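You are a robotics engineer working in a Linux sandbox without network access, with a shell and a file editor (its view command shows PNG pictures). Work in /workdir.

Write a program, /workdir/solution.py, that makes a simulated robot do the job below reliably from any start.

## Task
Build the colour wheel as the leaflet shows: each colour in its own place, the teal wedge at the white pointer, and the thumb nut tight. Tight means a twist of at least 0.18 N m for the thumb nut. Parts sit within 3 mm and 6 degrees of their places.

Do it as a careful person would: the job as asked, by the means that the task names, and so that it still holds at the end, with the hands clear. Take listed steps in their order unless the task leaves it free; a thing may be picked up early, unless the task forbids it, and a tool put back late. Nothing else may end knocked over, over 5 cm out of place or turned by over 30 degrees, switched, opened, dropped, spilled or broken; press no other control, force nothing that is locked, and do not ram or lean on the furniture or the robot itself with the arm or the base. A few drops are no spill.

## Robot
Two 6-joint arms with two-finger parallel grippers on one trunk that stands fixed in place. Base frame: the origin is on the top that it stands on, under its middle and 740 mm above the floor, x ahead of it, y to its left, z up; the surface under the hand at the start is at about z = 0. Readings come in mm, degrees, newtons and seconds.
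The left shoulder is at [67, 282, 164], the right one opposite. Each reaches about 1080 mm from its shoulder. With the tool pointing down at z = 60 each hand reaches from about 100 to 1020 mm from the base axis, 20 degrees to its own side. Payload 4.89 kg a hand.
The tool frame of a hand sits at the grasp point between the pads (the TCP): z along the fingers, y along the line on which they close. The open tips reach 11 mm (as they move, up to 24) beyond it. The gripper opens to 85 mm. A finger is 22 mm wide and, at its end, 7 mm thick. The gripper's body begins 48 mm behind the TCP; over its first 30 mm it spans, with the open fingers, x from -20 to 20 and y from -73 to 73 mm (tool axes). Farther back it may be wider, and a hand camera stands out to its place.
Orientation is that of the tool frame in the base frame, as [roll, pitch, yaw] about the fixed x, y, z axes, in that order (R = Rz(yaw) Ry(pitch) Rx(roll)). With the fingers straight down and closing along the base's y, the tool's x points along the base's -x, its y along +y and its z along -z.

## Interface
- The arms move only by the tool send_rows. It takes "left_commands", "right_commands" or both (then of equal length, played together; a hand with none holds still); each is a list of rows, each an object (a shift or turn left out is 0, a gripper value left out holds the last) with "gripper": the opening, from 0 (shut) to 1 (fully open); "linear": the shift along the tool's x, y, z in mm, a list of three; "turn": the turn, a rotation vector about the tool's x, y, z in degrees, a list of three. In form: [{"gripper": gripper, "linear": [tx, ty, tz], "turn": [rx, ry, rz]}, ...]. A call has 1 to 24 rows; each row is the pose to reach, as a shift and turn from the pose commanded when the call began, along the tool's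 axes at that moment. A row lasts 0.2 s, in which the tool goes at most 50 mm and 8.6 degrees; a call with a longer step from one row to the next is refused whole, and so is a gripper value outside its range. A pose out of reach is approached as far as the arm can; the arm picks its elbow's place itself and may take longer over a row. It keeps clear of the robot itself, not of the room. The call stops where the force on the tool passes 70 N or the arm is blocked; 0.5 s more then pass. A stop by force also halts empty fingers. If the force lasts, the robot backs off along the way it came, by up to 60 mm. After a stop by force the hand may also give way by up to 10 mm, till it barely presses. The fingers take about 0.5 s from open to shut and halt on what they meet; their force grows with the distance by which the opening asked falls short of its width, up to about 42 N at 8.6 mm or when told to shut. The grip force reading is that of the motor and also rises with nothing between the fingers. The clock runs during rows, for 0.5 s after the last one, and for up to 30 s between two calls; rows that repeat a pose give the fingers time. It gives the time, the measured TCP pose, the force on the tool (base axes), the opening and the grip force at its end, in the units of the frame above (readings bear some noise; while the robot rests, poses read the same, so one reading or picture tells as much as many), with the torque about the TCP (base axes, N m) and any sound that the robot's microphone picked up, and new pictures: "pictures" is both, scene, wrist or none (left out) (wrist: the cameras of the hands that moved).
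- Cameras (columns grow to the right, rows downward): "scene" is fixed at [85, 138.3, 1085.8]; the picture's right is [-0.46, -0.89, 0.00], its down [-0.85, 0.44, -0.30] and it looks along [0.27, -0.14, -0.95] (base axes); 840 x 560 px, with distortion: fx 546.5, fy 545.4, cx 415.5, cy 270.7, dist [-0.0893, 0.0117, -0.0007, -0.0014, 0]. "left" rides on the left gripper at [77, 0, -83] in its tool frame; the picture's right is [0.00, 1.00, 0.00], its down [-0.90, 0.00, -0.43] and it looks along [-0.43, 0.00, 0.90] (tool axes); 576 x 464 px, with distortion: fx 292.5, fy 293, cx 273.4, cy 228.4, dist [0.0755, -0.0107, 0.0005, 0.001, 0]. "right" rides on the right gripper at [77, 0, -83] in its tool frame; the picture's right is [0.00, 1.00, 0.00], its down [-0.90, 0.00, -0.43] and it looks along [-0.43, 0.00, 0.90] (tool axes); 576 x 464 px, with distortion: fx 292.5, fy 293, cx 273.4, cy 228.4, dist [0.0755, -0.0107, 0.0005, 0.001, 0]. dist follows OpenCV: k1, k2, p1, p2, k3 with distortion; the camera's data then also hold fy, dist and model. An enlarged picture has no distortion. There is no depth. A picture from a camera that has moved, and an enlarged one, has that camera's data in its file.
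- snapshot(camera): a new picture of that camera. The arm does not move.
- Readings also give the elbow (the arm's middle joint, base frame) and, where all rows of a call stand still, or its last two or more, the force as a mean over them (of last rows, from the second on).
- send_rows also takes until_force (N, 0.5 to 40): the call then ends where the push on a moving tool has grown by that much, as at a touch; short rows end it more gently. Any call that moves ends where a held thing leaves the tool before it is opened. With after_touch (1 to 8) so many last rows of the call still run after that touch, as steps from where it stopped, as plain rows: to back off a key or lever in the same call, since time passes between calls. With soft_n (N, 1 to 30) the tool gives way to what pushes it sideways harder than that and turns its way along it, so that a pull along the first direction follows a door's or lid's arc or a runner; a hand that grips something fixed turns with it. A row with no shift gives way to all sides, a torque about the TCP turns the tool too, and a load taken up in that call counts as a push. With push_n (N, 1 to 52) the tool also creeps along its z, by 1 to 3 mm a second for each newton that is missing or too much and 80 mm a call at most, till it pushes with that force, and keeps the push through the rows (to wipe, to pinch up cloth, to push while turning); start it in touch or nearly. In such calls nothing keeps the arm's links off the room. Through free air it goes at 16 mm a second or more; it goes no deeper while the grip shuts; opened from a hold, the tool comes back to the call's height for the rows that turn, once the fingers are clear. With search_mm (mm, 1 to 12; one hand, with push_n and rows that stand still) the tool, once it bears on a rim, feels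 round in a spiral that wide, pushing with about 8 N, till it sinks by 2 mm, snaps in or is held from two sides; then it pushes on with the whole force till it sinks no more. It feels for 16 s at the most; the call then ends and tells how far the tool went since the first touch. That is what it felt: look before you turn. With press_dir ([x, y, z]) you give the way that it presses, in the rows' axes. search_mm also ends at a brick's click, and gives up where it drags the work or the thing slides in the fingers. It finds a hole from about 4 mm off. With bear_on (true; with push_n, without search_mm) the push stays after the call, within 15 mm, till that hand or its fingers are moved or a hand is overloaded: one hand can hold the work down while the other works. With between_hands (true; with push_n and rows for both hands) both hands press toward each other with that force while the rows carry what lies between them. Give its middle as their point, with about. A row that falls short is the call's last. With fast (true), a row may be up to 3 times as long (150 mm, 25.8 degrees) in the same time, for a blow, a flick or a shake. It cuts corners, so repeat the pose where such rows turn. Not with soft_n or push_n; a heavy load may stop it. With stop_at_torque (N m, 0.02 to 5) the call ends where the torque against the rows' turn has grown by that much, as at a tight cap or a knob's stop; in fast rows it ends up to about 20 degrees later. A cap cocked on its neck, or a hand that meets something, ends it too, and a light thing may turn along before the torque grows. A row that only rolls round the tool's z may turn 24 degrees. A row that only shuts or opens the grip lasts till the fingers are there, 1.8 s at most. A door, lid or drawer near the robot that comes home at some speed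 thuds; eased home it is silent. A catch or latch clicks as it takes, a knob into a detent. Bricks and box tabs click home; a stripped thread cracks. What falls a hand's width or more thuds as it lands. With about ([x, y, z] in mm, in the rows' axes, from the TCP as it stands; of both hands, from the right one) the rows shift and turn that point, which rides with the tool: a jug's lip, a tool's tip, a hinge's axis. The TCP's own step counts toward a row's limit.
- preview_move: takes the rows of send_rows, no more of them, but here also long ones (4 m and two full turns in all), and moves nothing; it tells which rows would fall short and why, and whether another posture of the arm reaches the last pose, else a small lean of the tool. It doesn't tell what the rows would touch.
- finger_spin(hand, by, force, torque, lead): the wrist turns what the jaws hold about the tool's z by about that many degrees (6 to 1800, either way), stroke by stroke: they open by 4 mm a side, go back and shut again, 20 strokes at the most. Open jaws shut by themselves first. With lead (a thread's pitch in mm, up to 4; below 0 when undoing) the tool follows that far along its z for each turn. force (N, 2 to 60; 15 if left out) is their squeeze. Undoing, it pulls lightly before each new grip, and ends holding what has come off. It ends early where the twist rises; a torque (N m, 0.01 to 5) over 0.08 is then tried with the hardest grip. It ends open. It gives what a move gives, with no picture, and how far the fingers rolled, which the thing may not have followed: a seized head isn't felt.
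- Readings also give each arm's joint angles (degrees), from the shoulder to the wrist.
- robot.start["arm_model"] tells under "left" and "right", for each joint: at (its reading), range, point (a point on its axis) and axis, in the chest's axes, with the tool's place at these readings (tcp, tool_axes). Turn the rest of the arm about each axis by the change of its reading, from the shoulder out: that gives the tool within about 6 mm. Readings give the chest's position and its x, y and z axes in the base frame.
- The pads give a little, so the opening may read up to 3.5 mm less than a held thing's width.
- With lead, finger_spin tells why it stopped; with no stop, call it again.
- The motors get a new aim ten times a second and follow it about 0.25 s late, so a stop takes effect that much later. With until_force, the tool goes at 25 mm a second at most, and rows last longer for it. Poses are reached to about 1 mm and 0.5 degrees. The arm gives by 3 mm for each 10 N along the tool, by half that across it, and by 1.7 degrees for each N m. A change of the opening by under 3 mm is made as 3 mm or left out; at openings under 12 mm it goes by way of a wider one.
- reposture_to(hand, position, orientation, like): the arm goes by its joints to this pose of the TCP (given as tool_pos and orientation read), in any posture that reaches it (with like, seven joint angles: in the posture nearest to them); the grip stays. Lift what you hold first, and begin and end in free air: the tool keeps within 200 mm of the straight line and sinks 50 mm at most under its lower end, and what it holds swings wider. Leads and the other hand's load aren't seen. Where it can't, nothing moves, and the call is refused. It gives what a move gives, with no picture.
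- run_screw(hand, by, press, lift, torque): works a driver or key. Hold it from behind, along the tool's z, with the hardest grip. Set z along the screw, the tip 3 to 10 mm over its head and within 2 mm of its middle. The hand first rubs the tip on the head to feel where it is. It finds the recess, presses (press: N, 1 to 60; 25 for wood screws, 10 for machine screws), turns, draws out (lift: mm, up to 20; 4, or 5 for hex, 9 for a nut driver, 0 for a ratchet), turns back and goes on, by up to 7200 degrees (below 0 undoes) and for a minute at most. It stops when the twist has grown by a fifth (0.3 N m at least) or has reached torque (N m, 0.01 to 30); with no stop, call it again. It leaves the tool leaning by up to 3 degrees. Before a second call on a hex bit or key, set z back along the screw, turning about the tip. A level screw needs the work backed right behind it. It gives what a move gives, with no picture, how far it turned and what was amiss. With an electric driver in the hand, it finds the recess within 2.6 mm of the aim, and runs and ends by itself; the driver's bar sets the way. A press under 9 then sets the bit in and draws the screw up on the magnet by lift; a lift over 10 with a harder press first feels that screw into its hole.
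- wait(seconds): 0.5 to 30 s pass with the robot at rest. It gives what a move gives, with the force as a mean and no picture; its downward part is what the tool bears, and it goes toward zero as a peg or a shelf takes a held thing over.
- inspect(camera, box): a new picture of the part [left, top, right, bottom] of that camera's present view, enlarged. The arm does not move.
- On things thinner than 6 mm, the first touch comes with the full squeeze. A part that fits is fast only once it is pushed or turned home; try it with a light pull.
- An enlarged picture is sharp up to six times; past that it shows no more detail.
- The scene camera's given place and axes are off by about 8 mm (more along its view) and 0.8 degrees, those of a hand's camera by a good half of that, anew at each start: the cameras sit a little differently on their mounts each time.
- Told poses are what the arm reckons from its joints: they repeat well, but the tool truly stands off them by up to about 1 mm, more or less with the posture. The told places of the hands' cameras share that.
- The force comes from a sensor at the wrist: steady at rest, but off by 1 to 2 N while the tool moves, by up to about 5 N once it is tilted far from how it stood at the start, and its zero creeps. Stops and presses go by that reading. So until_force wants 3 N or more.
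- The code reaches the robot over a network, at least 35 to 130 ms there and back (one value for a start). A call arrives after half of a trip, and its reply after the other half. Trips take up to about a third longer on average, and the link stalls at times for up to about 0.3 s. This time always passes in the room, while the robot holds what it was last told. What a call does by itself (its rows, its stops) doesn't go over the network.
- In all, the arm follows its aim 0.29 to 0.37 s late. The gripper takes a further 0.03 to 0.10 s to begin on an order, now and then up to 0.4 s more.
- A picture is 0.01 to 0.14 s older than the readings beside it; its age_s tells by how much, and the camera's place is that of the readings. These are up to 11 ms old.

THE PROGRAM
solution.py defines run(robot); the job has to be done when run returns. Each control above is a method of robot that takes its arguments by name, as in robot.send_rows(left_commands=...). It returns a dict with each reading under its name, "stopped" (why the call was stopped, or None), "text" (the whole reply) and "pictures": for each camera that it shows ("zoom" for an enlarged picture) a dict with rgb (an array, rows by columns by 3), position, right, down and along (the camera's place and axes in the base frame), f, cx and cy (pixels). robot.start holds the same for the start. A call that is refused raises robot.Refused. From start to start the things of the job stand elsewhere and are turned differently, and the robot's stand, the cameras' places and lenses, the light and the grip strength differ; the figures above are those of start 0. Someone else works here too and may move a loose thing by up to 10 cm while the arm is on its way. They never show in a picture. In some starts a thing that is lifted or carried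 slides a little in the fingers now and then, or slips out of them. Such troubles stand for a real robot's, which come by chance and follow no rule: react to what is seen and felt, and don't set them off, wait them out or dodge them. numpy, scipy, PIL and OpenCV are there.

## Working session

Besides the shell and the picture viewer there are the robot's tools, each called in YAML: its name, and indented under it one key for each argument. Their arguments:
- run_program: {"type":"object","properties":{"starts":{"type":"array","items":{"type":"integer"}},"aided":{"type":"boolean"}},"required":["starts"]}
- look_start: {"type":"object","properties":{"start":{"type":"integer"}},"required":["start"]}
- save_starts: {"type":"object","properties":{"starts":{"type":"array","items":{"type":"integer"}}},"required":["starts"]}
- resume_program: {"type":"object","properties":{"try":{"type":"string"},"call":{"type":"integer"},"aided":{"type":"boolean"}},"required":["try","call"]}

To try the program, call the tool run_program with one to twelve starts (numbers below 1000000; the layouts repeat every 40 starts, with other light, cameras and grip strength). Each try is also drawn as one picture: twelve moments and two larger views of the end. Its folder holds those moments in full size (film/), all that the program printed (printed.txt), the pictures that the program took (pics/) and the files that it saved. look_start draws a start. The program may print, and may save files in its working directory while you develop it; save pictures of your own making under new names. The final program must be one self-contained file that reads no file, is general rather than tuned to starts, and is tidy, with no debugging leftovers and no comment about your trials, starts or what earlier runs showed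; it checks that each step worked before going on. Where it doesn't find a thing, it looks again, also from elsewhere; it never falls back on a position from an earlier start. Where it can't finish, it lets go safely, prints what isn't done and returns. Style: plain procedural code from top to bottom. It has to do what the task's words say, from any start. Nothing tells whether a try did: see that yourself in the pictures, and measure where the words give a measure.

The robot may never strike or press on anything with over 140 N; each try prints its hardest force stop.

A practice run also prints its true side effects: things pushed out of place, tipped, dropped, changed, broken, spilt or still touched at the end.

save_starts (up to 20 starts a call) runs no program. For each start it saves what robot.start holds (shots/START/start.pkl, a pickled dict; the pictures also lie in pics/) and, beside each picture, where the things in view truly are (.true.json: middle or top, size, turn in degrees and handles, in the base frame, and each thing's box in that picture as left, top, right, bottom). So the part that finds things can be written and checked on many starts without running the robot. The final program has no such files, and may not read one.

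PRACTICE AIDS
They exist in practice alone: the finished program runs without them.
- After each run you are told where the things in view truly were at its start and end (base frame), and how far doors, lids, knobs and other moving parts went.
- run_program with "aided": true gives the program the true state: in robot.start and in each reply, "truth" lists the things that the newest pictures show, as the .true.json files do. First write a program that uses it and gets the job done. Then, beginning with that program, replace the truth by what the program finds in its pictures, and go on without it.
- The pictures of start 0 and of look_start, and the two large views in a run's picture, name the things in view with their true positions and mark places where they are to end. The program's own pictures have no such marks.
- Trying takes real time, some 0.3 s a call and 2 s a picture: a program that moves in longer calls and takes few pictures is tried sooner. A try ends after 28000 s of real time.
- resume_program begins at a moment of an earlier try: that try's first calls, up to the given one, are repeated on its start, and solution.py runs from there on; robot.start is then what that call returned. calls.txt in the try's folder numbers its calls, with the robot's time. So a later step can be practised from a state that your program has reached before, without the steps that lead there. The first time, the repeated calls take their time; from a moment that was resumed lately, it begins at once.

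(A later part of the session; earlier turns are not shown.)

View /workdir/dev/a.png

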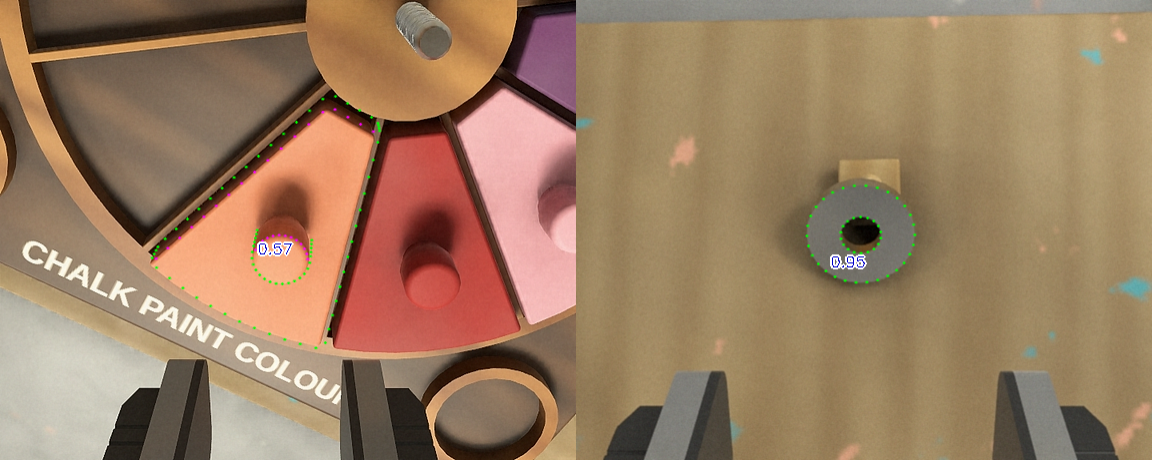

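```bash
cd /workdir/dev; wc -l src/*.py; cat src/a_kit.py src/b_arm.py
```

```text
  179 src/a_kit.py
  231 src/b_arm.py
   82 src/c_pictures.py
  274 src/d_fit.py
  112 src/e_search.py
  245 src/f_handling.py
   62 src/g_job.py
 1185 total
"""Builds the colour wheel: ten wedges, four discs, the hub plate, the washer and the thumb nut.

Every thing is found by fitting the edges of its known shape to a picture. Lengths are in mm and
angles in degrees; a pose is a 4x4 matrix, in the robot's base frame unless said otherwise.
"""
from types import SimpleNamespace as Record

import cv2
import numpy as np
from numpy.linalg import inv, norm
from scipy.fft import fft2, ifft2
from scipy.optimize import least_squares, linear_sum_assignment
from scipy.spatial.transform import Rotation

S = Record()  # the robot, and all that has been learnt about the room in this run
X, Y, Z = np.eye(3)


# ---------------------------------------------------------------- geometry

def pose(shift=(0, 0, 0), turn=(0, 0, 0)):
    """The pose, or poses, with this shift and this rotation vector."""
    shift, turn = np.broadcast_arrays(np.asarray(shift, float), np.asarray(turn, float))
    result = np.tile(np.eye(4), shift.shape[:-1] + (1, 1))
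    matrices = Rotation.from_rotvec(np.radians(turn.reshape(-1, 3))).as_matrix()
    result[..., :3, :3] = matrices.reshape(shift.shape + (3,))
    result[..., :3, 3] = shift
    return result


def turns(axis, angles):
    return pose(turn=np.multiply.outer(angles, axis))


def turn_of(poses):
    return np.degrees(Rotation.from_matrix(poses[..., :3, :3]).as_rotvec())


def tilt_of(poses):
    return np.degrees(np.arccos(np.clip(poses[..., 2, 2], -1, 1)))


def apply(poses, points):
    return points @ np.swapaxes(poses[..., :3, :3], -1, -2) + poses[..., None, :3, 3]


def dot(a, b):
    return np.einsum("...i,...i", a, b)


def unit(vectors):
    return vectors / np.maximum(norm(vectors, axis=-1, keepdims=True), 1e-9)


def spoke(angles):
    """Level unit vectors at these angles from the x axis."""
    angles = np.radians(angles)
    return np.multiply.outer(np.cos(angles), X) + np.multiply.outer(np.sin(angles), Y)


def segment_distance(points, a, b):
    along = np.clip(dot(points - a, b - a) / dot(b - a, b - a), 0, 1)
    return norm(points - a - along[..., None] * (b - a), axis=-1)


# ---------------------------------------------------------------- the kit's shapes

def edge_rows(points, wall, cap, rounding=0.0, crease=1.0):
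    """Edge samples: point, the normals of its two faces, rounding, and its weight as a crease."""
    ones = np.ones((len(points), 1))
    return np.hstack([points, wall * ones, cap * ones, rounding * ones, crease * ones])


def prism(corners, low, high, round_top=0.0, round_foot=0.0, crease=0.3):
    """A convex upright prism: its bounding planes, its edge samples and its corners."""
    following = np.roll(corners, -1, axis=0)
    middles, walls = (corners + following) / 2, unit(np.cross(following - corners, Z))
    planes = np.vstack([np.c_[walls, dot(walls, middles)], [0, 0, 1, high], [0, 0, -1, -low]])
    edges = [edge_rows(middles + high * Z, walls, Z, round_top, crease)]
    if round_foot is not None:
        edges.append(edge_rows(middles + low * Z, walls, -Z, round_foot, crease))
    before = np.roll(walls, 1, axis=0)
    bent = dot(before, walls) < 0.9999
    for height in np.arange(low + 3, high - round_top - 1, 2.5):
        edges.append(edge_rows(corners[bent] + height * Z, walls[bent], before[bent], crease=0))
    return Record(planes=planes, edges=np.vstack(edges),
                  corners=np.vstack([corners + low * Z, corners + high * Z]))


def cylinder(radius, low, high, *rest):
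    count = int(np.clip(2.5 * radius, 28, 60))
    corners = radius / np.cos(np.pi / count) * spoke(np.arange(count) * 360 / count)
    return prism(corners, low, high, *rest)


def block(x0, x1, y0, y1, low, high):
    return prism(np.array([[x0, y0, 0], [x1, y0, 0], [x1, y1, 0], [x0, y1, 0]], float), low, high)


def ring(radius, height, angles, outward=1, cap=Z, centre=(0, 0, 0)):
    """Edge samples of a flat face's round border: its outline, or a hole with outward -1."""
    return edge_rows(centre + radius * spoke(angles) + height * Z, outward * spoke(angles), cap)


def shape(prisms, *more_edges, **facts):
    corners = np.vstack([piece.corners for piece in prisms])
    middle = (corners.min(0) + corners.max(0)) / 2
    return Record(solids=[piece.planes for piece in prisms], corners=corners, middle=middle,
                  radius=norm(corners - middle, axis=1).max(),
                  edges=np.vstack([piece.edges for piece in prisms] + list(more_edges)), **facts)


def wedge_outline():
    """Seen from above: the knob is at the origin and the wide end lies along x."""
    arc = 97.0 * spoke(np.linspace(-17.15, 17.15, 13)) - 65.0 * X
    left, right = np.array([-37.0, 7.63, 0]), np.array([-37.0, -7.63, 0])
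    return np.vstack([arc[:-1], np.linspace(arc[-1], left, 15)[:-1],
                      np.linspace(left, right, 5)[:-1], np.linspace(right, arc[0], 15)[:-1]])


def wheel_shape():
    """The wheel's base, with the origin on the table under the stud and x toward the pointer."""
    result = shape([block(-124, 124, -124, 124, 12, 43.5), cylinder(26, 43, 50), cylinder(4, 50, 84)])
    edges = [ring(104.95, 43.5, np.arange(0, 360, 3)), ring(26, 49.6, np.arange(0, 360, 10)),
             ring(98.4, 43.5, np.add.outer(36 * np.arange(10), np.linspace(-12, 12, 7)).ravel(), -1)]
    for angle in 18 + 36 * np.arange(10):
        for side in spoke([angle - 90, angle + 90]):
            points = np.outer(np.linspace(38, 90, 7), spoke(angle)) + 1.25 * side + 43.3 * Z
            edges.append(edge_rows(points, side, Z))
    for x, y in CORNERS:
        edges.append(ring(22.53, 43.5, np.arange(0, 360, 12), centre=(x, y, 0)))
        edges.append(ring(18.2, 43.5, np.arange(0, 360, 15), -1, centre=(x, y, 0)))
    result.edges = np.vstack(edges)
    return result


# The parts in the leaflet's order: kind, tones beside the wooden board (see colour_of) in
# hundredths, and how much the lightness varies with light and sheen.
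KIT = {
    "teal wedge": ("wedge", (-1, -69, -21), 12), "navy wedge": ("wedge", (-24, -32, -43), 12),
    "plum wedge": ("wedge", (-26, 24, -41), 12), "pink wedge": ("wedge", (32, 12, -23), 12),
    "red wedge": ("wedge", (-28, 63, -15), 12), "coral wedge": ("wedge", (17, 28, 0), 12),
    "mustard wedge": ("wedge", (12, 0, 39), 12), "cream wedge": ("wedge", (32, -9, -8), 12),
    "brown wedge": ("wedge", (-32, 9, -8), 12), "sage wedge": ("wedge", (-1, -36, 11), 12),
    "white disc": ("disc", (40, -13, -17), 14), "grey disc": ("disc", (-6, -17, -20), 14),
    "black disc": ("disc", (-63, -13, -19), 14), "gold disc": ("disc", (4, 4, 31), 14),
    "hub plate": ("hub", (31, -13, -10), 14), "washer": ("washer", (10, -13, -17), 30),
    "thumb nut": ("nut", (10, 4, 24), 25),
}
# Their seats, with x toward the pointer: the wedges go clockwise from it, the discs into the corner rings.
CORNERS = [(96, 96), (96, -96), (-96, -96), (-96, 96)]
SEATS = dict(zip(KIT, [turns(Z, -36 * k) @ pose((66, 0, 36)) for k in range(10)]
                 + [pose((x, y, 36)) for x, y in CORNERS] + [pose(height * Z) for height in (50, 68, 72)]))

# A grip is (the end of the part that the hand comes from, width, how deep the pads may go).
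HOLE = np.arange(0, 360, 20)
SHAPES = {
    "wedge": shape([prism(wedge_outline(), 0, 14, 1.1, 0.8), cylinder(7.5, 14, 31, 2.1, None, 0.6)],
                   grips=[(1, 15, 16.5)]),
    "disc": shape([cylinder(18, 0, 22, 2.4, 0.4)], grips=[(1, 36, 10), (-1, 36, 13)]),
    "hub": shape([cylinder(40, 0, 4.7, 1.0), cylinder(15, 4.7, 18, 1.0, None)], ring(4.5, 18, HOLE, -1),
                 grips=[(1, 30, 7)]),
    "washer": shape([cylinder(12, 0, 4, 0, None, 1)], ring(4.5, 4, HOLE, -1),
                    grips=[(1, 24, -3.5), (1, 24, 0.9)]),
    "nut": shape([cylinder(14.5, 18, 27, 1.0, 0.3), cylinder(8, 0, 18, 0, 0)],
                 ring(3.5, 0, HOLE, -1, -Z), grips=[(1, 30, 16), (-1, 16, 16)]),
    "wheel": wheel_shape(),
}
BOARD_TOP, STAND_TOP = 12.0, 20.0  # the washer waits on a small stand
BOARD = block(-150, 160, -425, 425, 0, BOARD_TOP).planes  # in the wheel's frame


def depth_outside(planes, points):
    """About how far the points lie outside a convex solid; below zero inside it."""
    return (points @ planes[:, :3].T - planes[:, 3]).max(-1)


def middle_of(thing):
    return apply(thing.pose, SHAPES[thing.kind].middle)[0]


# ---------------------------------------------------------------- the arms and what they may hit
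# A posture is (swing of the arm, reach, height of the TCP, pitch, splay and roll of the wrist).

SIDE = {"left": 1.0, "right": -1.0}
OTHER = {"left": "right", "right": "left"}
LINK_RADII = np.array([60, 60, 50, 55, 38, 40, 40, 40, 85])
DOWN = turns(Y, 180)


def postures_of(hand, tools):
    """The postures that put the tool at these poses."""
    side, x, z = SIDE[hand], tools[..., :3, 0], tools[..., :3, 2]
    tcp = tools[..., :3, 3] - (60, 420 * side, 0)
    wrist = tcp - 242 * z
    offset = np.arcsin(np.minimum(134 / norm(wrist[..., :2], axis=-1), 1))
    swing = np.degrees(np.arctan2(wrist[..., 1], wrist[..., 0]) + side * offset)
    out, inward = spoke(swing), spoke(swing - 90 * side)
    pitch = np.arctan2(-dot(z, out), -z[..., 2])
    back = np.sin(pitch)[..., None] * Z - np.cos(pitch)[..., None] * out
    angles = np.degrees([pitch, np.arccos(np.clip(dot(z, inward), -1, 1)),
                         np.arctan2(dot(x, np.cross(z, back)), dot(x, back))])
    return np.stack([swing, dot(tcp, out), tcp[..., 2], *angles], -1)


def arm_at(hand, postures):
    """For each posture: the tool's pose, both ends of each link, and whether the joints allow it."""
    side, swing = SIDE[hand], postures[:, 0]
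    pitch, splay, roll = np.radians(postures[:, 3:].T)[..., None]
    out, inward = spoke(swing), spoke(swing - 90 * side)
    back = np.sin(pitch) * Z - np.cos(pitch) * out
    z = np.cos(splay) * inward - np.sin(splay) * (np.sin(pitch) * out + np.cos(pitch) * Z)
    x = np.cos(roll) * back + np.sin(roll) * np.cross(z, back)
    foot = np.array([60, 420 * side, 164]) + 0 * out
    tcp = foot + postures[:, 1:2] * out + (134 + 242 * np.cos(splay)) * inward + (postures[:, 2:3] - 164) * Z
    tools = pose(tcp)
    tools[:, :3, :3] = np.stack([x, np.cross(z, x), z], -1)
    wrist3 = tcp - 242 * z
    wrist2 = wrist3 + 100 * back
    ahead, above = dot(wrist2 - foot, out), wrist2[:, 2] - 164
    bend = np.arccos(np.clip((ahead ** 2 + above ** 2 - 425 ** 2 - 392 ** 2) / (2 * 425 * 392), -1, 1))
    lift = np.arctan2(ahead, above) - np.arctan2(392 * np.sin(bend), 425 + 392 * np.cos(bend))
    elbow = foot + 425 * (np.sin(lift)[:, None] * out + np.cos(lift)[:, None] * Z)
    links = np.array([(foot - 164 * Z, foot + 20 * Z), (foot + 38 * inward, foot + 158 * inward),
                      (foot + 138 * inward, elbow + 138 * inward), (elbow + 27 * inward, elbow + 147 * inward),
                      (elbow + 7 * inward, wrist2 - 127 * inward), (wrist2 - 147 * inward, wrist2),
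                      (wrist2 + 20 * back, wrist3), (wrist3 - 20 * z, tcp - 95 * z), (tcp - 95 * z, tcp)])
    joints = np.c_[swing, np.degrees(np.c_[lift, bend, lift + bend - pitch[:, 0]]), postures[:, 4:],
                   dot(wrist3 - foot, out)]
    allowed = (joints > (-166, -88, 22, -58, 25, -170, 70)) & (joints < (166, 105, 159, 265, 155, 170, 1000))
    return tools, links, allowed.all(1)


def tip_of(opening):
    """How far the fingertips reach beyond the TCP at this opening."""
    return 24.3 - 57 + np.sqrt(57 ** 2 - (opening / 2 - 5.2) ** 2)


def hand_balls(opening):
    """The gripper and its camera as balls (x, y, z, radius) in the tool's frame."""
    half, tip = opening / 2, tip_of(opening)
    finger = [(x, half + y, tip, 0) for x in (-11, -5.5, 0, 5.5, 11) for y in (0, 7)]
    finger += [(x, half + 4, tip - z, 4) for x in (-7, 7) for z in (6, 13, 20, 28)]
    finger += [(0, half + 9, tip - 38, 14), (0, half + 20, tip - 52, 14), (0, 38 + half / 2, -45, 18),
               (0, 56, -72, 20), (0, 16, -72, 27)]
    finger = np.array(finger)
    return np.vstack([finger, finger * (1, -1, 1, 1), (83, 0, -93, 24), (55, 0, -105, 22), (-40, 0, -96, 26)])


def room_gap(points):
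    """Distance to table, board, leaflet and wall, the shelf above, and the things beside the board."""
    if S.wheel is None:
        return points[..., 2] - 200
    local = apply(inv(S.wheel.pose), points)
    x, y, z = np.moveaxis(local, -1, 0)
    beside = np.maximum(z - 260, (z + 2 * (500 + np.minimum(y, 60 - y))) / 2.24)
    return np.min([z, depth_outside(BOARD, local), 355 - x, 0.587 * z - 0.81 * (x - 165),
                   745 - z - 0.6 * np.maximum(x - 150, 0), beside], axis=0)


def gaps(hand, postures, opening, load=None, ignore=None, other=None):
    """For each posture: the least gap to the robot itself and the least gap to all else.

    load holds the points of a carried part in the tool's frame; other is the other arm's posture.
    """
    tools, links, allowed = arm_at(hand, postures)
    balls = hand_balls(opening)
    if load is not None:
        balls = np.vstack([balls, np.c_[load, np.zeros(len(load))]])
    share = np.linspace(0, 1, 7)[:, None]
    points = np.hstack([a[:, None] + share * (b - a)[:, None] for a, b in links[2:8]]
                       + [apply(tools, balls[:, :3])])
    radii = np.r_[np.repeat(LINK_RADII[2:8], 7), balls[:, 3]]

    def gap_to(a, b, radius, first=0):
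        return (segment_distance(points[:, first:], a, b) - radii[first:]).min(1) - radius

    other_links = arm_at(OTHER[hand], (posture(OTHER[hand]) if other is None else other)[None])[1]
    own = [gap_to(*links[k][:, :, None], LINK_RADII[k], first) for k, first in ((0, 21), (1, 21), (2, 21), (4, 42))]
    own += [gap_to(*link, radius + 8) for link, radius in zip(other_links, LINK_RADII)]
    own += [gap_to(0 * Z, 60 * Z, 45), gap_to(95 * Z - 100 * X, 95 * Z + 50 * X, 22),
            gap_to(83 * Z, 1090 * Z - 245 * X, 25)]
    points, radii = points[:, 7:], radii[7:]  # the upper arm never comes near the room
    rest = room_gap(points) - radii
    for thing in S.things.values():
        if thing is not ignore:
            near = norm(points - middle_of(thing), axis=-1) - radii < SHAPES[thing.kind].radius + 20
            local = apply(inv(thing.pose), points[near])
            outside = np.min([depth_outside(planes, local) for planes in SHAPES[thing.kind].solids], axis=0)
            rest[near] = np.minimum(rest[near], outside - np.broadcast_to(radii, near.shape)[near])
    return np.where(allowed, np.min(own, axis=0), -100), rest.min(1)


def parks(hand):
    """Postures that keep an arm out of the way; the last is swung back the farthest."""
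    return np.array([[SIDE[hand] * swing, reach, 330, 0, 90, 0] for swing, reach in ((35, 340), (85, 340), (158, 420))])


def effort(hand, postures, opening, before, least=0.6, ignore=None):
    """How unhandy each posture is, coming from before; infinite where something is in the way."""
    own, rest = gaps(hand, postures, opening, ignore=ignore, other=parks(OTHER[hand])[-1])
    way = (np.abs(postures - before) * (0.05, 0.01, 0.01, 0.03, 0.03, 0.03)).sum(-1)
    cost = way + np.maximum(45 - own, 0) ** 2 / 25 + np.maximum(postures[:, 1] - 450, 0) ** 2 / 4000
    return np.where((own > 14) & (rest > least), cost + 3 * np.maximum(2 - rest, 0), np.inf)


# ---------------------------------------------------------------- moving

def tool(hand):
    """The tool's pose as last read."""
    turn = Rotation.from_euler("xyz", S.now[hand + "_orientation"], degrees=True).as_rotvec()
    return pose(S.now[hand + "_tool_pos"], np.degrees(turn))


def posture(hand):
    return postures_of(hand, S.aim[hand])


def width(hand):
    return float(S.now[hand + "_grip_width"])


def settle():
    S.now = S.robot.wait(seconds=0.5)


def rows_for(hand, path):
    return [{"linear": step[:3, 3].tolist(), "turn": turn_of(step).tolist()} for step in inv(S.aim[hand]) @ path]


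def send(hand, path, opening=None, **options):
    """Moves the tool through these poses, one row each. Tells whether it got to the last."""
    for first in range(0, len(path), 21):
        piece = path[first:first + 21]
        rows = rows_for(hand, piece)
        if opening is not None:
            rows[0]["gripper"] = float(np.clip(opening / 85, 0, 1))
        S.now = S.robot.send_rows(**{hand + "_commands": rows}, **options)
        S.aim[hand] = piece[-1]
        miss = inv(piece[-1]) @ tool(hand)
        if S.now["stopped"] or norm(miss[:3, 3]) > 6 or norm(turn_of(miss)) > 4:
            settle()
            S.aim[hand] = tool(hand)
            return False
    return True


def line(start, goal, step):
    """Poses along the straight way from start to goal, at most step apart."""
    way = inv(start) @ goal
    count = int(max(norm(way[:3, 3]) / step, norm(turn_of(way)) / 7.5)) + 1
    share = np.arange(1, count + 1)[:, None] / count
    return start @ pose(share * way[:3, 3], share * turn_of(way))


def straight(hand, goal, step=30, opening=None, **options):
    return send(hand, line(S.aim[hand], goal, step), opening, **options)


def set_fingers(hand, opening):
    send(hand, np.array([S.aim[hand]] * 2), opening)


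def sweep(hand, start, goal, step):
    """Postures from start to goal, so close together that the tool moves about step between them."""
    tools = arm_at(hand, np.linspace(start, goal, 21))[0]
    steps = inv(tools[:-1]) @ tools[1:]
    longest = max(norm(steps[:, :3, 3], axis=1).max(), 5.5 * norm(turn_of(steps), axis=1).max())
    return np.linspace(start, goal, int(20 * longest / step) + 2)


def find_route(hand, goal, opening, load, other):
    """Postures to pass on a free way to goal: directly, over the top, or by some detour."""
    start, dice = posture(hand), np.random.default_rng(0)
    thing, points = load or (None, None)
    own, rest = gaps(hand, np.array([start, goal]), opening, points, thing, other)
    need_own, need_rest = min(own[0] - 2, own[1] - 2, 30), min(rest.min() - 1, 10)
    routes = [[start, goal]]
    for rise in (20, 45, 90, 160, 260):
        top = min(start[2], goal[2]) + rise
        routes.append([start, *(np.r_[end[:2], max(end[2], top), end[3:]] for end in (start, goal)), goal])
    for _ in range(40):
        shift = dice.normal(size=6) * (25, 70, 0, 10, 10, 30) + (0, 50, dice.uniform(0, 150), 0, 0, 0)
        routes.append([start, (start + goal) / 2 + shift, goal])
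        routes.append([start, start + shift, goal + shift, goal])
    for route in routes:
        legs = [(a, b) for a, b in zip(route, route[1:]) if norm(a - b) > 1e-6]
        own, rest = gaps(hand, np.vstack([goal] + [sweep(hand, *leg, 14) for leg in legs]), opening, points, thing, other)
        if own.min() > max(need_own, -20) and rest.min() > need_rest:
            return legs
    return None


def travel(hand, goal, opening=None, load=None, other=None):
    """Takes the arm to a posture through free air. load is (a carried thing, its points in the tool's frame)."""
    legs = find_route(hand, goal, max(width(hand), opening or 0), load, other)
    if legs is None:
        return False
    return all(send(hand, arm_at(hand, sweep(hand, *leg, 42))[0][1:], opening) for leg in legs)


def make_way(hand, postures):
    """Parks the other arm, if need be, so that this one can pass through the postures."""
    other, stops = OTHER[hand], [posture(hand), *postures]
    way = np.vstack([sweep(hand, a, b, 60) for a, b in zip(stops, stops[1:])])
    free = gaps(hand, way, 85, other=parks(other)[-1])[0]
    for k, park in enumerate([posture(other), *parks(other)]):
        if (gaps(hand, way, 85, other=park)[0] >= np.minimum(free, 70)).all():
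            return k == 0 or travel(other, park)
    return False
```

```bash
cd /workdir/dev; cat src/c_pictures.py src/d_fit.py
```

```text
# ---------------------------------------------------------------- pictures

def camera_of(picture):
    axes = np.transpose([picture["right"], picture["down"], picture["along"]])
    return pose(picture["position"], np.degrees(Rotation.from_matrix(axes).as_rotvec()))


def project(view, points):
    local = (points - view.camera[:3, 3]) @ view.camera[:3, :3]
    return view.f * local[..., :2] / np.maximum(local[..., 2:], 1) + view.centre


def sample(image, pixels):
    pixels = np.atleast_2d(pixels).astype(np.float32)
    flat = pixels if pixels.ndim == 3 else pixels[None]
    values = cv2.remap(image, flat, None, cv2.INTER_LINEAR, borderMode=cv2.BORDER_REPLICATE)
    return values if pixels.ndim == 3 else values[0]


def in_frame(view, points, border=3):
    pixels = project(view, points)
    return ((pixels > border) & (pixels < np.array(view.rgb.shape[1::-1]) - border)).all(-1)


def finger_solids(opening):
    """Convex solids, in the tool's frame, that cover what a hand's camera sees of its fingers."""
    half, tip = opening / 2, tip_of(opening)
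    boxes = [(11, half + 0.5, half + 9, tip - 40, tip), (11, half + 3, half + 17, tip - 62, tip - 20),
             (18, half, 76, -90, tip - 52)]
    return [block(-x, x, *sorted((side * y0, side * y1)), z0, z1).planes
            for x, y0, y1, z0, z1 in boxes for side in (1, -1)]


def view_of(picture, hand, opening):
    """A picture with its true camera, the tool's pose, and its colours made ready for finding edges."""
    told, light = camera_of(picture), np.log(picture["rgb"].astype(np.float32) + 30)
    tones = light @ np.float32([[0.33, 1.1, 0], [0.45, -1.1, 0.8], [0.22, 0, -0.8]])
    return Record(hand=hand, rgb=picture["rgb"], f=picture["f"], centre=np.array([picture["cx"], picture["cy"]]),
                  told=told, camera=told @ S.skew[hand], tool=told @ inv(S.mount[hand]), fingers=finger_solids(opening),
                  tones=cv2.GaussianBlur(tones, (0, 0), 0.8))


def photograph(hand, target=None, span=None):
    """The whole view of a hand's camera, or an enlarged part that is span wide at the target."""
    settle()
    lens = S.robot.start["pictures"][hand]
    size = np.array(lens["rgb"].shape[1::-1])
    middle = half = size / 2
    if span:
        x, y, z = apply(inv(tool(hand) @ S.mount[hand] @ S.skew[hand]), target)[0]
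        half = half * np.clip(lens["f"] * span / z / size[0], 0.17, 1)
        bulge = 1 + lens.get("dist", [0])[0] * (x * x + y * y) / (z * z)
        middle = np.clip(lens["f"] * bulge * np.array([x, y]) / z + (lens["cx"], lens["cy"]), half, size - half)
    box = [int(round(value)) for value in (*(middle - half), *(middle + half))]
    return view_of(S.robot.inspect(camera=hand, box=box)["pictures"]["zoom"], hand, width(hand))


def lookouts(hand, target, distance):
    """Postures from which a hand's camera has the target in plain view, and how unhandy each is.

    From afar it looks steeply down. From near by it looks aslant, so that a part's sides show.
    """
    leans = [Z * 0] + [lean * spoke(angle) for lean in (15, 32, 48) for angle in range(0, 360, 45)]
    tools = (pose(turn=leans)[:, None] @ turns(Z, np.arange(0, 360, 30)) @ DOWN).reshape(-1, 4, 4)
    eye, best_slant = S.mount[hand][:3, 3], 12 if distance > 250 else 24
    sight = np.linspace(eye, eye + distance * turns(Y, -best_slant)[:3, 2], 10)
    tools[:, :3, 3] = target - tools[:, :3, :3] @ sight[-1]
    postures = postures_of(hand, tools)
    cost = effort(hand, postures, 85, posture(hand), least=25)
    blocked = gaps(hand, postures, 85, sight[2:], other=parks(OTHER[hand])[-1])[0] < 14
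    slant = np.degrees(np.arccos(-tools[:, 2, :3] @ unit(sight[-1] - eye)))
    return postures, np.where(blocked, np.inf, cost + np.abs(slant - best_slant) / 2 + tilt_of(DOWN @ tools) / 10)


def go_to_best(hand, postures, cost):
    """Takes the open hand to the handiest of the postures that it can get to."""
    for k in np.argsort(cost)[:4]:
        if np.isfinite(cost[k]) and make_way(hand, [postures[k]]) and travel(hand, postures[k], 85):
            return True
    return False


# ---------------------------------------------------------------- fitting a shape to a picture

FAINT = 0.008  # an edge's least change of tone for each pixel


def behind(planes, points, eye, grow):
    """Which points a convex solid, grown by so much, hides from the eye."""
    a, b = points @ planes[:, :3].T - planes[:, 3] - grow, eye @ planes[:, :3].T - planes[:, 3] - grow
    crossing = a / np.where(a == b, 1e-9, a - b)
    enter = np.where(a > 0, np.where(b < a, crossing, np.inf), 0).max(1)
    return enter < np.where((a <= 0) & (b > 0), crossing, 1).min(1)


def in_sight(view, points, screens=()):
    """Which points are in the picture, and hidden neither by the fingers nor by the screening things."""
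    seen = in_frame(view, points)
    groups = [(view.tool, view.fingers)]
    for at, solids in groups + [(thing.pose, SHAPES[thing.kind].solids) for thing in screens]:
        local, eye = apply(inv(at), points), apply(inv(at), view.camera[:3, 3])
        for planes in solids:
            seen &= ~behind(planes, local, eye, 0.4)
    return seen


def outline(view, edges, at):
    """Where edge samples show from this camera, the direction across each, and its weight."""
    corner, wall, cap, rounding = edges[:, :3], edges[:, 3:6], edges[:, 6:9], edges[:, 9:10]
    centre = corner - rounding * (wall + cap)
    sight = unit((view.camera[:3, 3] - at[:3, 3]) @ at[:3, :3] - centre)
    a, b = dot(sight, wall), dot(sight, cap)
    contour = (a > 0) != (b > 0)
    weight = np.where(contour, 1, edges[:, 10] * (a > 0))
    use = weight > 0
    wall, cap, sight, a, b = wall[use], cap[use], sight[use], a[use, None], b[use, None]
    bulge = unit(np.where(contour[use, None], np.abs(b) * wall + np.abs(a) * cap, wall + cap))
    across = unit(np.cross(np.cross(wall, cap), sight))
    across *= np.sign(dot(across, wall))[:, None]
    return apply(at, centre[use] + rounding[use] * bulge), across @ at[:3, :3].T, weight[use]


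def open_edges(view, kind, at, screens=()):
    """The edge samples of a shape that nothing hides."""
    edges, eye = SHAPES[kind].edges, apply(inv(at), view.camera[:3, 3])
    seen = in_sight(view, apply(at, edges[:, :3]), screens)
    for planes in SHAPES[kind].solids:
        seen &= ~behind(planes, edges[:, :3], eye, -0.3)
    return edges[seen]


def nearest_edges(view, points, across, reach, pixel, falling):
    """How far across from each point the picture has a sharp edge, and how sure that edge is."""
    middle = project(view, points)
    normal = project(view, points + 0.75 * pixel * across) - middle
    count = int(reach / pixel / 0.75) + 5
    line = middle[:, None] + np.arange(-count, count + 1)[:, None] * normal[:, None]
    sideways = 2 * normal[:, None, ::-1] * (1, -1)
    one, two, three = (sample(view.tones, line + side * sideways) for side in (-1, 0, 1))
    profile = (one + two + three) / 3
    change = profile[:, 2:] - profile[:, :-2]
    slope = norm(change, axis=2) / 1.5
    if falling:
        slope *= change[..., 0] < 0
    before, here, after = slope[:, 3:-5], slope[:, 4:-4], slope[:, 5:-3]
    sharp = here - np.minimum(slope[:, :-8], slope[:, 8:]) - norm(one - three, axis=2)[:, 5:-5] / 4
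    sharp = np.maximum(sharp, 0) * ((here >= before) & (here >= after))
    offsets = 0.75 * pixel * np.arange(5 - count, count - 4)
    best = np.arange(len(points)), (np.sqrt(sharp) * np.exp(-(offsets / reach) ** 2)).argmax(1)
    before, here, after, sharp = before[best], here[best], after[best], sharp[best]
    between = np.clip(0.5 * (before - after) / np.minimum(before - 2 * here + after, -1e-6), -1, 1)
    return offsets[best[1]] + 0.75 * pixel * between, sharp ** 2 / (sharp ** 2 + FAINT ** 2)


def fit(view, kind, guess, reach, slack=(8, 8, 15, 15), screens=()):
    """The pose near guess at which the shape's edges lie on those of the picture, and the share that do.

    Edges are sought within reach; slack is how far the guess may be off: sideways, in height, in tilt and in yaw.
    """
    at, pivot = guess, pose(SHAPES[kind].middle)
    pixel = norm(guess[:3, 3] - view.camera[:3, 3]) / view.f
    finest = max(3 * pixel, 1.0)
    stiffness = np.repeat([*slack[:2], *np.radians(slack[2:])], (2, 1, 2, 1)) ** -2
    for k, reach in enumerate(np.r_[np.geomspace(max(reach, finest), finest, 5), finest]):
        if k % 3 == 0:
            edges = open_edges(view, kind, at, screens)
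        points, across, weight = outline(view, edges, at)
        if len(points) < 12:
            return guess, 0.0
        offset, sure = nearest_edges(view, points, across, reach, pixel, kind == "wheel")
        centre = (at @ pivot)[:3, 3]
        levers = np.c_[across, np.cross(points - centre, across)]
        drift = np.r_[centre - (guess @ pivot)[:3, 3], np.radians(turn_of(at @ inv(guess)))]
        change = np.zeros(6)
        for scale in reach * np.array([0.5, 0.25, 0.15, 0.12]):
            trust = weight * sure / (scale ** 2 + (offset - levers @ change) ** 2) / 4
            change = np.linalg.solve(levers.T * trust @ levers + np.diag(stiffness),
                                     levers.T @ (trust * offset) - stiffness * drift)
        at = pose(centre + change[:3], np.degrees(change[3:])) @ pose(-centre) @ at
    close = np.exp(-((offset - levers @ change) / ((0.6 if kind == "nut" else 0.2) + 0.8 * pixel)) ** 2)
    facing = across @ view.camera[:3, :2]
    sides = 2 * (facing[:, 0] > 0) + (facing[:, 1] > 0)
    held, all_of = np.bincount(sides, weight * sure * close, 4), np.bincount(sides, weight, 4)
    return at, float(0.6 * held.sum() / all_of.sum() + 0.4 * (held / (all_of + 1e-9))[all_of > weight.sum() / 10].min())


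def best_of(fits):
    return max(fits, key=lambda result: result[1])


# ---------------------------------------------------------------- finding shapes in a picture

def edge_map(view, height, grain):
    """The picture's edges as seen straight down on a level plane: twice their angle, as complex numbers."""
    eye, size = view.camera[:3, 3], np.array(view.rgb.shape[1::-1])
    rays = np.c_[(np.array([[0, 0], [0, 1], [1, 0], [1, 1]]) * size - view.centre) / view.f, np.ones(4)]
    rays = rays @ view.camera[:3, :3].T
    corners = eye + rays * ((eye[2] - height) / np.maximum(-rays[:, 2], 0.6 * norm(rays, axis=1)))[:, None]
    fine = int(np.clip(round(grain * view.f / (eye[2] - height)), 1, 5))
    first, counts = np.r_[corners[:, :2].min(0), height], np.ptp(corners[:, :2], axis=0) // grain
    xs, ys = (first[k] + grain * ((np.arange(counts[k] * fine) + 0.5) / fine - 0.5) for k in (0, 1))
    grid = np.stack([*np.meshgrid(xs, ys), np.full((len(ys), len(xs)), height)], -1)
    tones = sample(view.tones, project(view, grid))
    dx, dy = (cv2.Sobel(tones, cv2.CV_32F, k, 1 - k, scale=1 / 8) for k in (1, 0))
    slope = np.sqrt((dx * dx + dy * dy).sum(2))
    sharp = np.maximum(slope - cv2.GaussianBlur(slope, (0, 0), 2.5), 0) * in_frame(view, grid)
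    field = np.dstack([(dx * dx - dy * dy).sum(2), 2 * (dx * dy).sum(2)])
    field *= (sharp ** 2 / (sharp ** 2 + (0.6 * FAINT) ** 2) / (slope ** 2 + 1e-9))[..., None]
    field = cv2.resize(field, None, fx=1 / fine, fy=1 / fine, interpolation=cv2.INTER_AREA)
    field = fine * cv2.GaussianBlur(field, (0, 0), 1.1)
    return Record(field=field[..., 0] + 1j * field[..., 1], corner=first, grain=grain, eye=eye)


def on_map(chart, points):
    """The map's cells (column, row) in which these points show."""
    level = chart.eye + (points - chart.eye) * ((chart.corner[2] - chart.eye[2]) / (points - chart.eye)[..., 2:])
    return (level - chart.corner)[..., :2] / chart.grain


def peaks(chart, edges, yaws, least, most):
    """The poses in the map's plane at which a flat outline, turned by one of the yaws, matches best."""
    size = [cv2.getOptimalDFTSize(n + 40) for n in chart.field.shape]
    spectrum = fft2(chart.field.astype(np.complex64), size)
    scores = []
    for turn in turns(Z, yaws):
        cells = np.rint(apply(turn, edges[:, :3]) / chart.grain).astype(int)
        stencil = np.zeros(size, np.complex64)
        np.add.at(stencil, (cells[:, 1] % size[0], cells[:, 0] % size[1]), (apply(turn, edges[:, 3:6]) @ (1, 1j, 0)) ** 2)
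        scores.append(ifft2(spectrum * fft2(stencil).conj()).real / len(edges))
    best, which = np.max(scores, 0).astype(np.float32), np.argmax(scores, 0)
    rows, columns = np.nonzero((best > least) & (best == cv2.dilate(best, np.ones((15, 15)))))
    order = np.argsort(-best[rows, columns])[:most]
    return [pose(chart.corner + chart.grain * np.array([c, r, 0]), yaws[which[r, c]] * Z)
            for r, c in zip(rows[order], columns[order])]


def find_wheel(view, yaws):
    """The wheel's pose in a picture, turned by about one of the yaws; None if it does not show."""
    for flat in peaks(edge_map(view, 43.5, 1.5), SHAPES["wheel"].edges, yaws, 0.15, 2):
        at, score = fit(view, "wheel", flat @ pose(-43.5 * Z), 6)
        if score > 0.55:
            return at
    return None


def standing_on(height, kind, at, eye):
    """The pose moved along the line of sight until the part's lowest point is at that height."""
    ray = apply(at, SHAPES[kind].middle)[0] - eye
    return pose(ray * (height - apply(at, SHAPES[kind].corners)[:, 2].min()) / ray[2]) @ at


def best_fit(view, chart, kind, guess):
    """Fits a part that may be some mm off the guess; it leans otherwise only if that fits clearly better."""
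    centre = apply(guess, SHAPES[kind].middle)[0]
    shifts = np.array([(x, y) for x in range(-5, 6) for y in range(-5, 6)])
    trials = []
    for lean in [0 * Z, *(11 * spoke(np.arange(0, 360, 60))), *(22 * spoke(np.arange(0, 360, 30)))]:
        at = pose(centre, lean) @ pose(-centre) @ guess
        points, across, weight = outline(view, SHAPES[kind].edges, at)
        cells = on_map(chart, points)
        normal = unit(on_map(chart, points + np.cross(across, unit(points - chart.eye))) - cells) @ (1j, -1)
        cells = np.clip(np.rint(cells + shifts[:, None]).astype(int), 0, np.array(chart.field.shape[::-1]) - 1)
        match = (chart.field[cells[..., 1], cells[..., 0]] * normal.conj() ** 2).real @ weight / weight.sum()
        trials.append((match.max(), pose((*chart.grain * shifts[match.argmax()], 0)) @ at))
    off_board = depth_outside(BOARD[:4], apply(inv(S.wheel.pose), centre))[0]
    margin = 0.03 if 0 < off_board < SHAPES[kind].radius else 0.25
    if chart.corner[2] > 45:
        level, score = fit(view, kind, trials[0][1], 4, (8, 8, 0.2, 15))
    else:
        grounds = [0] * int(off_board > -5) + [BOARD_TOP] * int(off_board < 12) + [STAND_TOP] * (kind == "washer")
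        level, score = best_of(fit(view, kind, standing_on(ground, kind, trials[0][1], chart.eye), 4, (8, 0.1, 0.2, 15))
                               for ground in grounds)
    trials.sort(key=lambda trial: -trial[0])
    if score > 0.95 - margin or trials[0][0] < 0.3:
        return level, score
    at, other = best_of(fit(view, kind, at, 4) for _, at in trials[:3])
    return (at, other) if other > score + margin and tilt_of(inv(guess) @ at) > 5 else (level, score)


def colour_of(view, thing):
    """A part's tones (lightness, red against green, green against blue) less those of the board beside it."""
    points, across, weight = outline(view, open_edges(view, thing.kind, thing.pose), thing.pose)
    inside = (points - np.multiply.outer((2.5, 4), across))[:, weight == 1].reshape(-1, 3)
    tones = sample(view.tones, project(view, inside))
    board = np.array([(x, y, BOARD_TOP) for x in range(-140, 151, 14) for y in range(-415, 416, 14) if abs(y) > 145])
    board = apply(S.wheel.pose, board)
    board = board[in_sight(view, board)]
    if len(board) > 20:
        nearest = board[np.argsort(norm(board - middle_of(thing), axis=1))[:160]]
        S.board_tones[view.hand] = np.median(sample(view.tones, project(view, nearest)), axis=0)
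    return np.median(tones[tones[:, 0] >= np.median(tones[:, 0])], axis=0) - S.board_tones[view.hand]


def worth(find, name):
    """How well a find passes for the part of that name, by its edges and its colour."""
    kind, tones, sheen = KIT[name]
    misfit = norm((100 * find.colour - tones) / (sheen, 5, 5))
    return (find.score - 0.25) * find.shown - 0.012 * misfit ** 2 if find.kind == kind else -1


def evidence(find):
    return max(worth(find, name) for name in KIT) * np.sqrt(find.detail * SHAPES[find.kind].radius)


def distinct(found):
    """Of the finds that overlap, those with the most evidence."""
    kept = []
    for thing in sorted((find for find in found if evidence(find) > 0), key=evidence, reverse=True):
        local = [(other, apply(inv(other.pose), middle_of(thing))[0]) for other in kept]
        if all(depth_outside(SHAPES[other.kind].solids[0], point * (1, 1, 0) + SHAPES[other.kind].middle * Z) > 8
               or abs(point[2]) > 45 for other, point in local):
            kept.append(thing)
    return kept


# How parts are sought: kind, tilt, the yaws to try, and how many to expect at most.
SEARCHES = [("wedge", 0, np.arange(0, 360, 9), 8), ("hub", 0, [0], 1), ("washer", 0, [0], 3),
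            ("disc", 0, [0], 7), ("disc", 32, np.arange(0, 360, 30), 5), ("disc", 90, np.arange(0, 180, 15), 3),
            ("nut", 0, [0], 4), ("nut", 180, [0], 4), ("nut", 75, np.arange(0, 360, 20), 3)]


def may_lie_at(view, point, on_wheel):
    """Whether a point in a picture is on the work surface, on or off the wheel, and not on the robot."""
    x, y, _ = apply(inv(S.wheel.pose), point)[0]
    if not (-400 < x < 160 and abs(y) < 555) or (max(abs(x), abs(y)) < 124) != on_wheel:
        return False
    sight = apply(inv(view.tool), np.linspace(view.camera[:3, 3], point, 12)[3:])
    return gaps(view.hand, postures_of(view.hand, view.tool[None]), 85, sight)[0][0] > 6


def detect(view, kinds, on_wheel=False):
    """The loose parts of these kinds in a picture, either on the wheel or off it."""
    ground = 44 if on_wheel else 8
    chart, found = edge_map(view, ground + 15, 1.3), []
    for kind, tilt, yaws, most in SEARCHES:
        if kind not in kinds:
            continue
        lying = turns(Y, tilt) @ pose(-SHAPES[kind].middle)
        points, across, _ = outline(Record(camera=pose(1e4 * Z)), SHAPES[kind].edges, lying)
        height = ground - apply(lying, SHAPES[kind].corners)[:, 2].min()
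        for flat in peaks(chart, np.c_[points, across], np.array(yaws), 0.2, most):
            ray = flat[:3, 3] - chart.eye
            flat[:3, 3] = chart.eye + ray * (height - chart.eye[2]) / ray[2]
            if not may_lie_at(view, flat[:3, 3], on_wheel):
                continue
            ends = [0, 180] if (kind, tilt) == ("disc", 90) else [0]
            at, score = best_of(best_fit(view, chart, kind, flat @ turn @ lying) for turn in turns(Z, ends))
            corners = apply(at, SHAPES[kind].corners)
            thing = Record(kind=kind, pose=at, score=score, shown=in_sight(view, corners).mean())
            if score > 0.35 and thing.shown > 0.8 and abs(corners[:, 2].min() - ground) < 22:
                thing.colour = colour_of(view, thing)
                thing.detail = outline(view, open_edges(view, kind, at), at)[2].sum()
                found.append(thing)
    return distinct(found)
```

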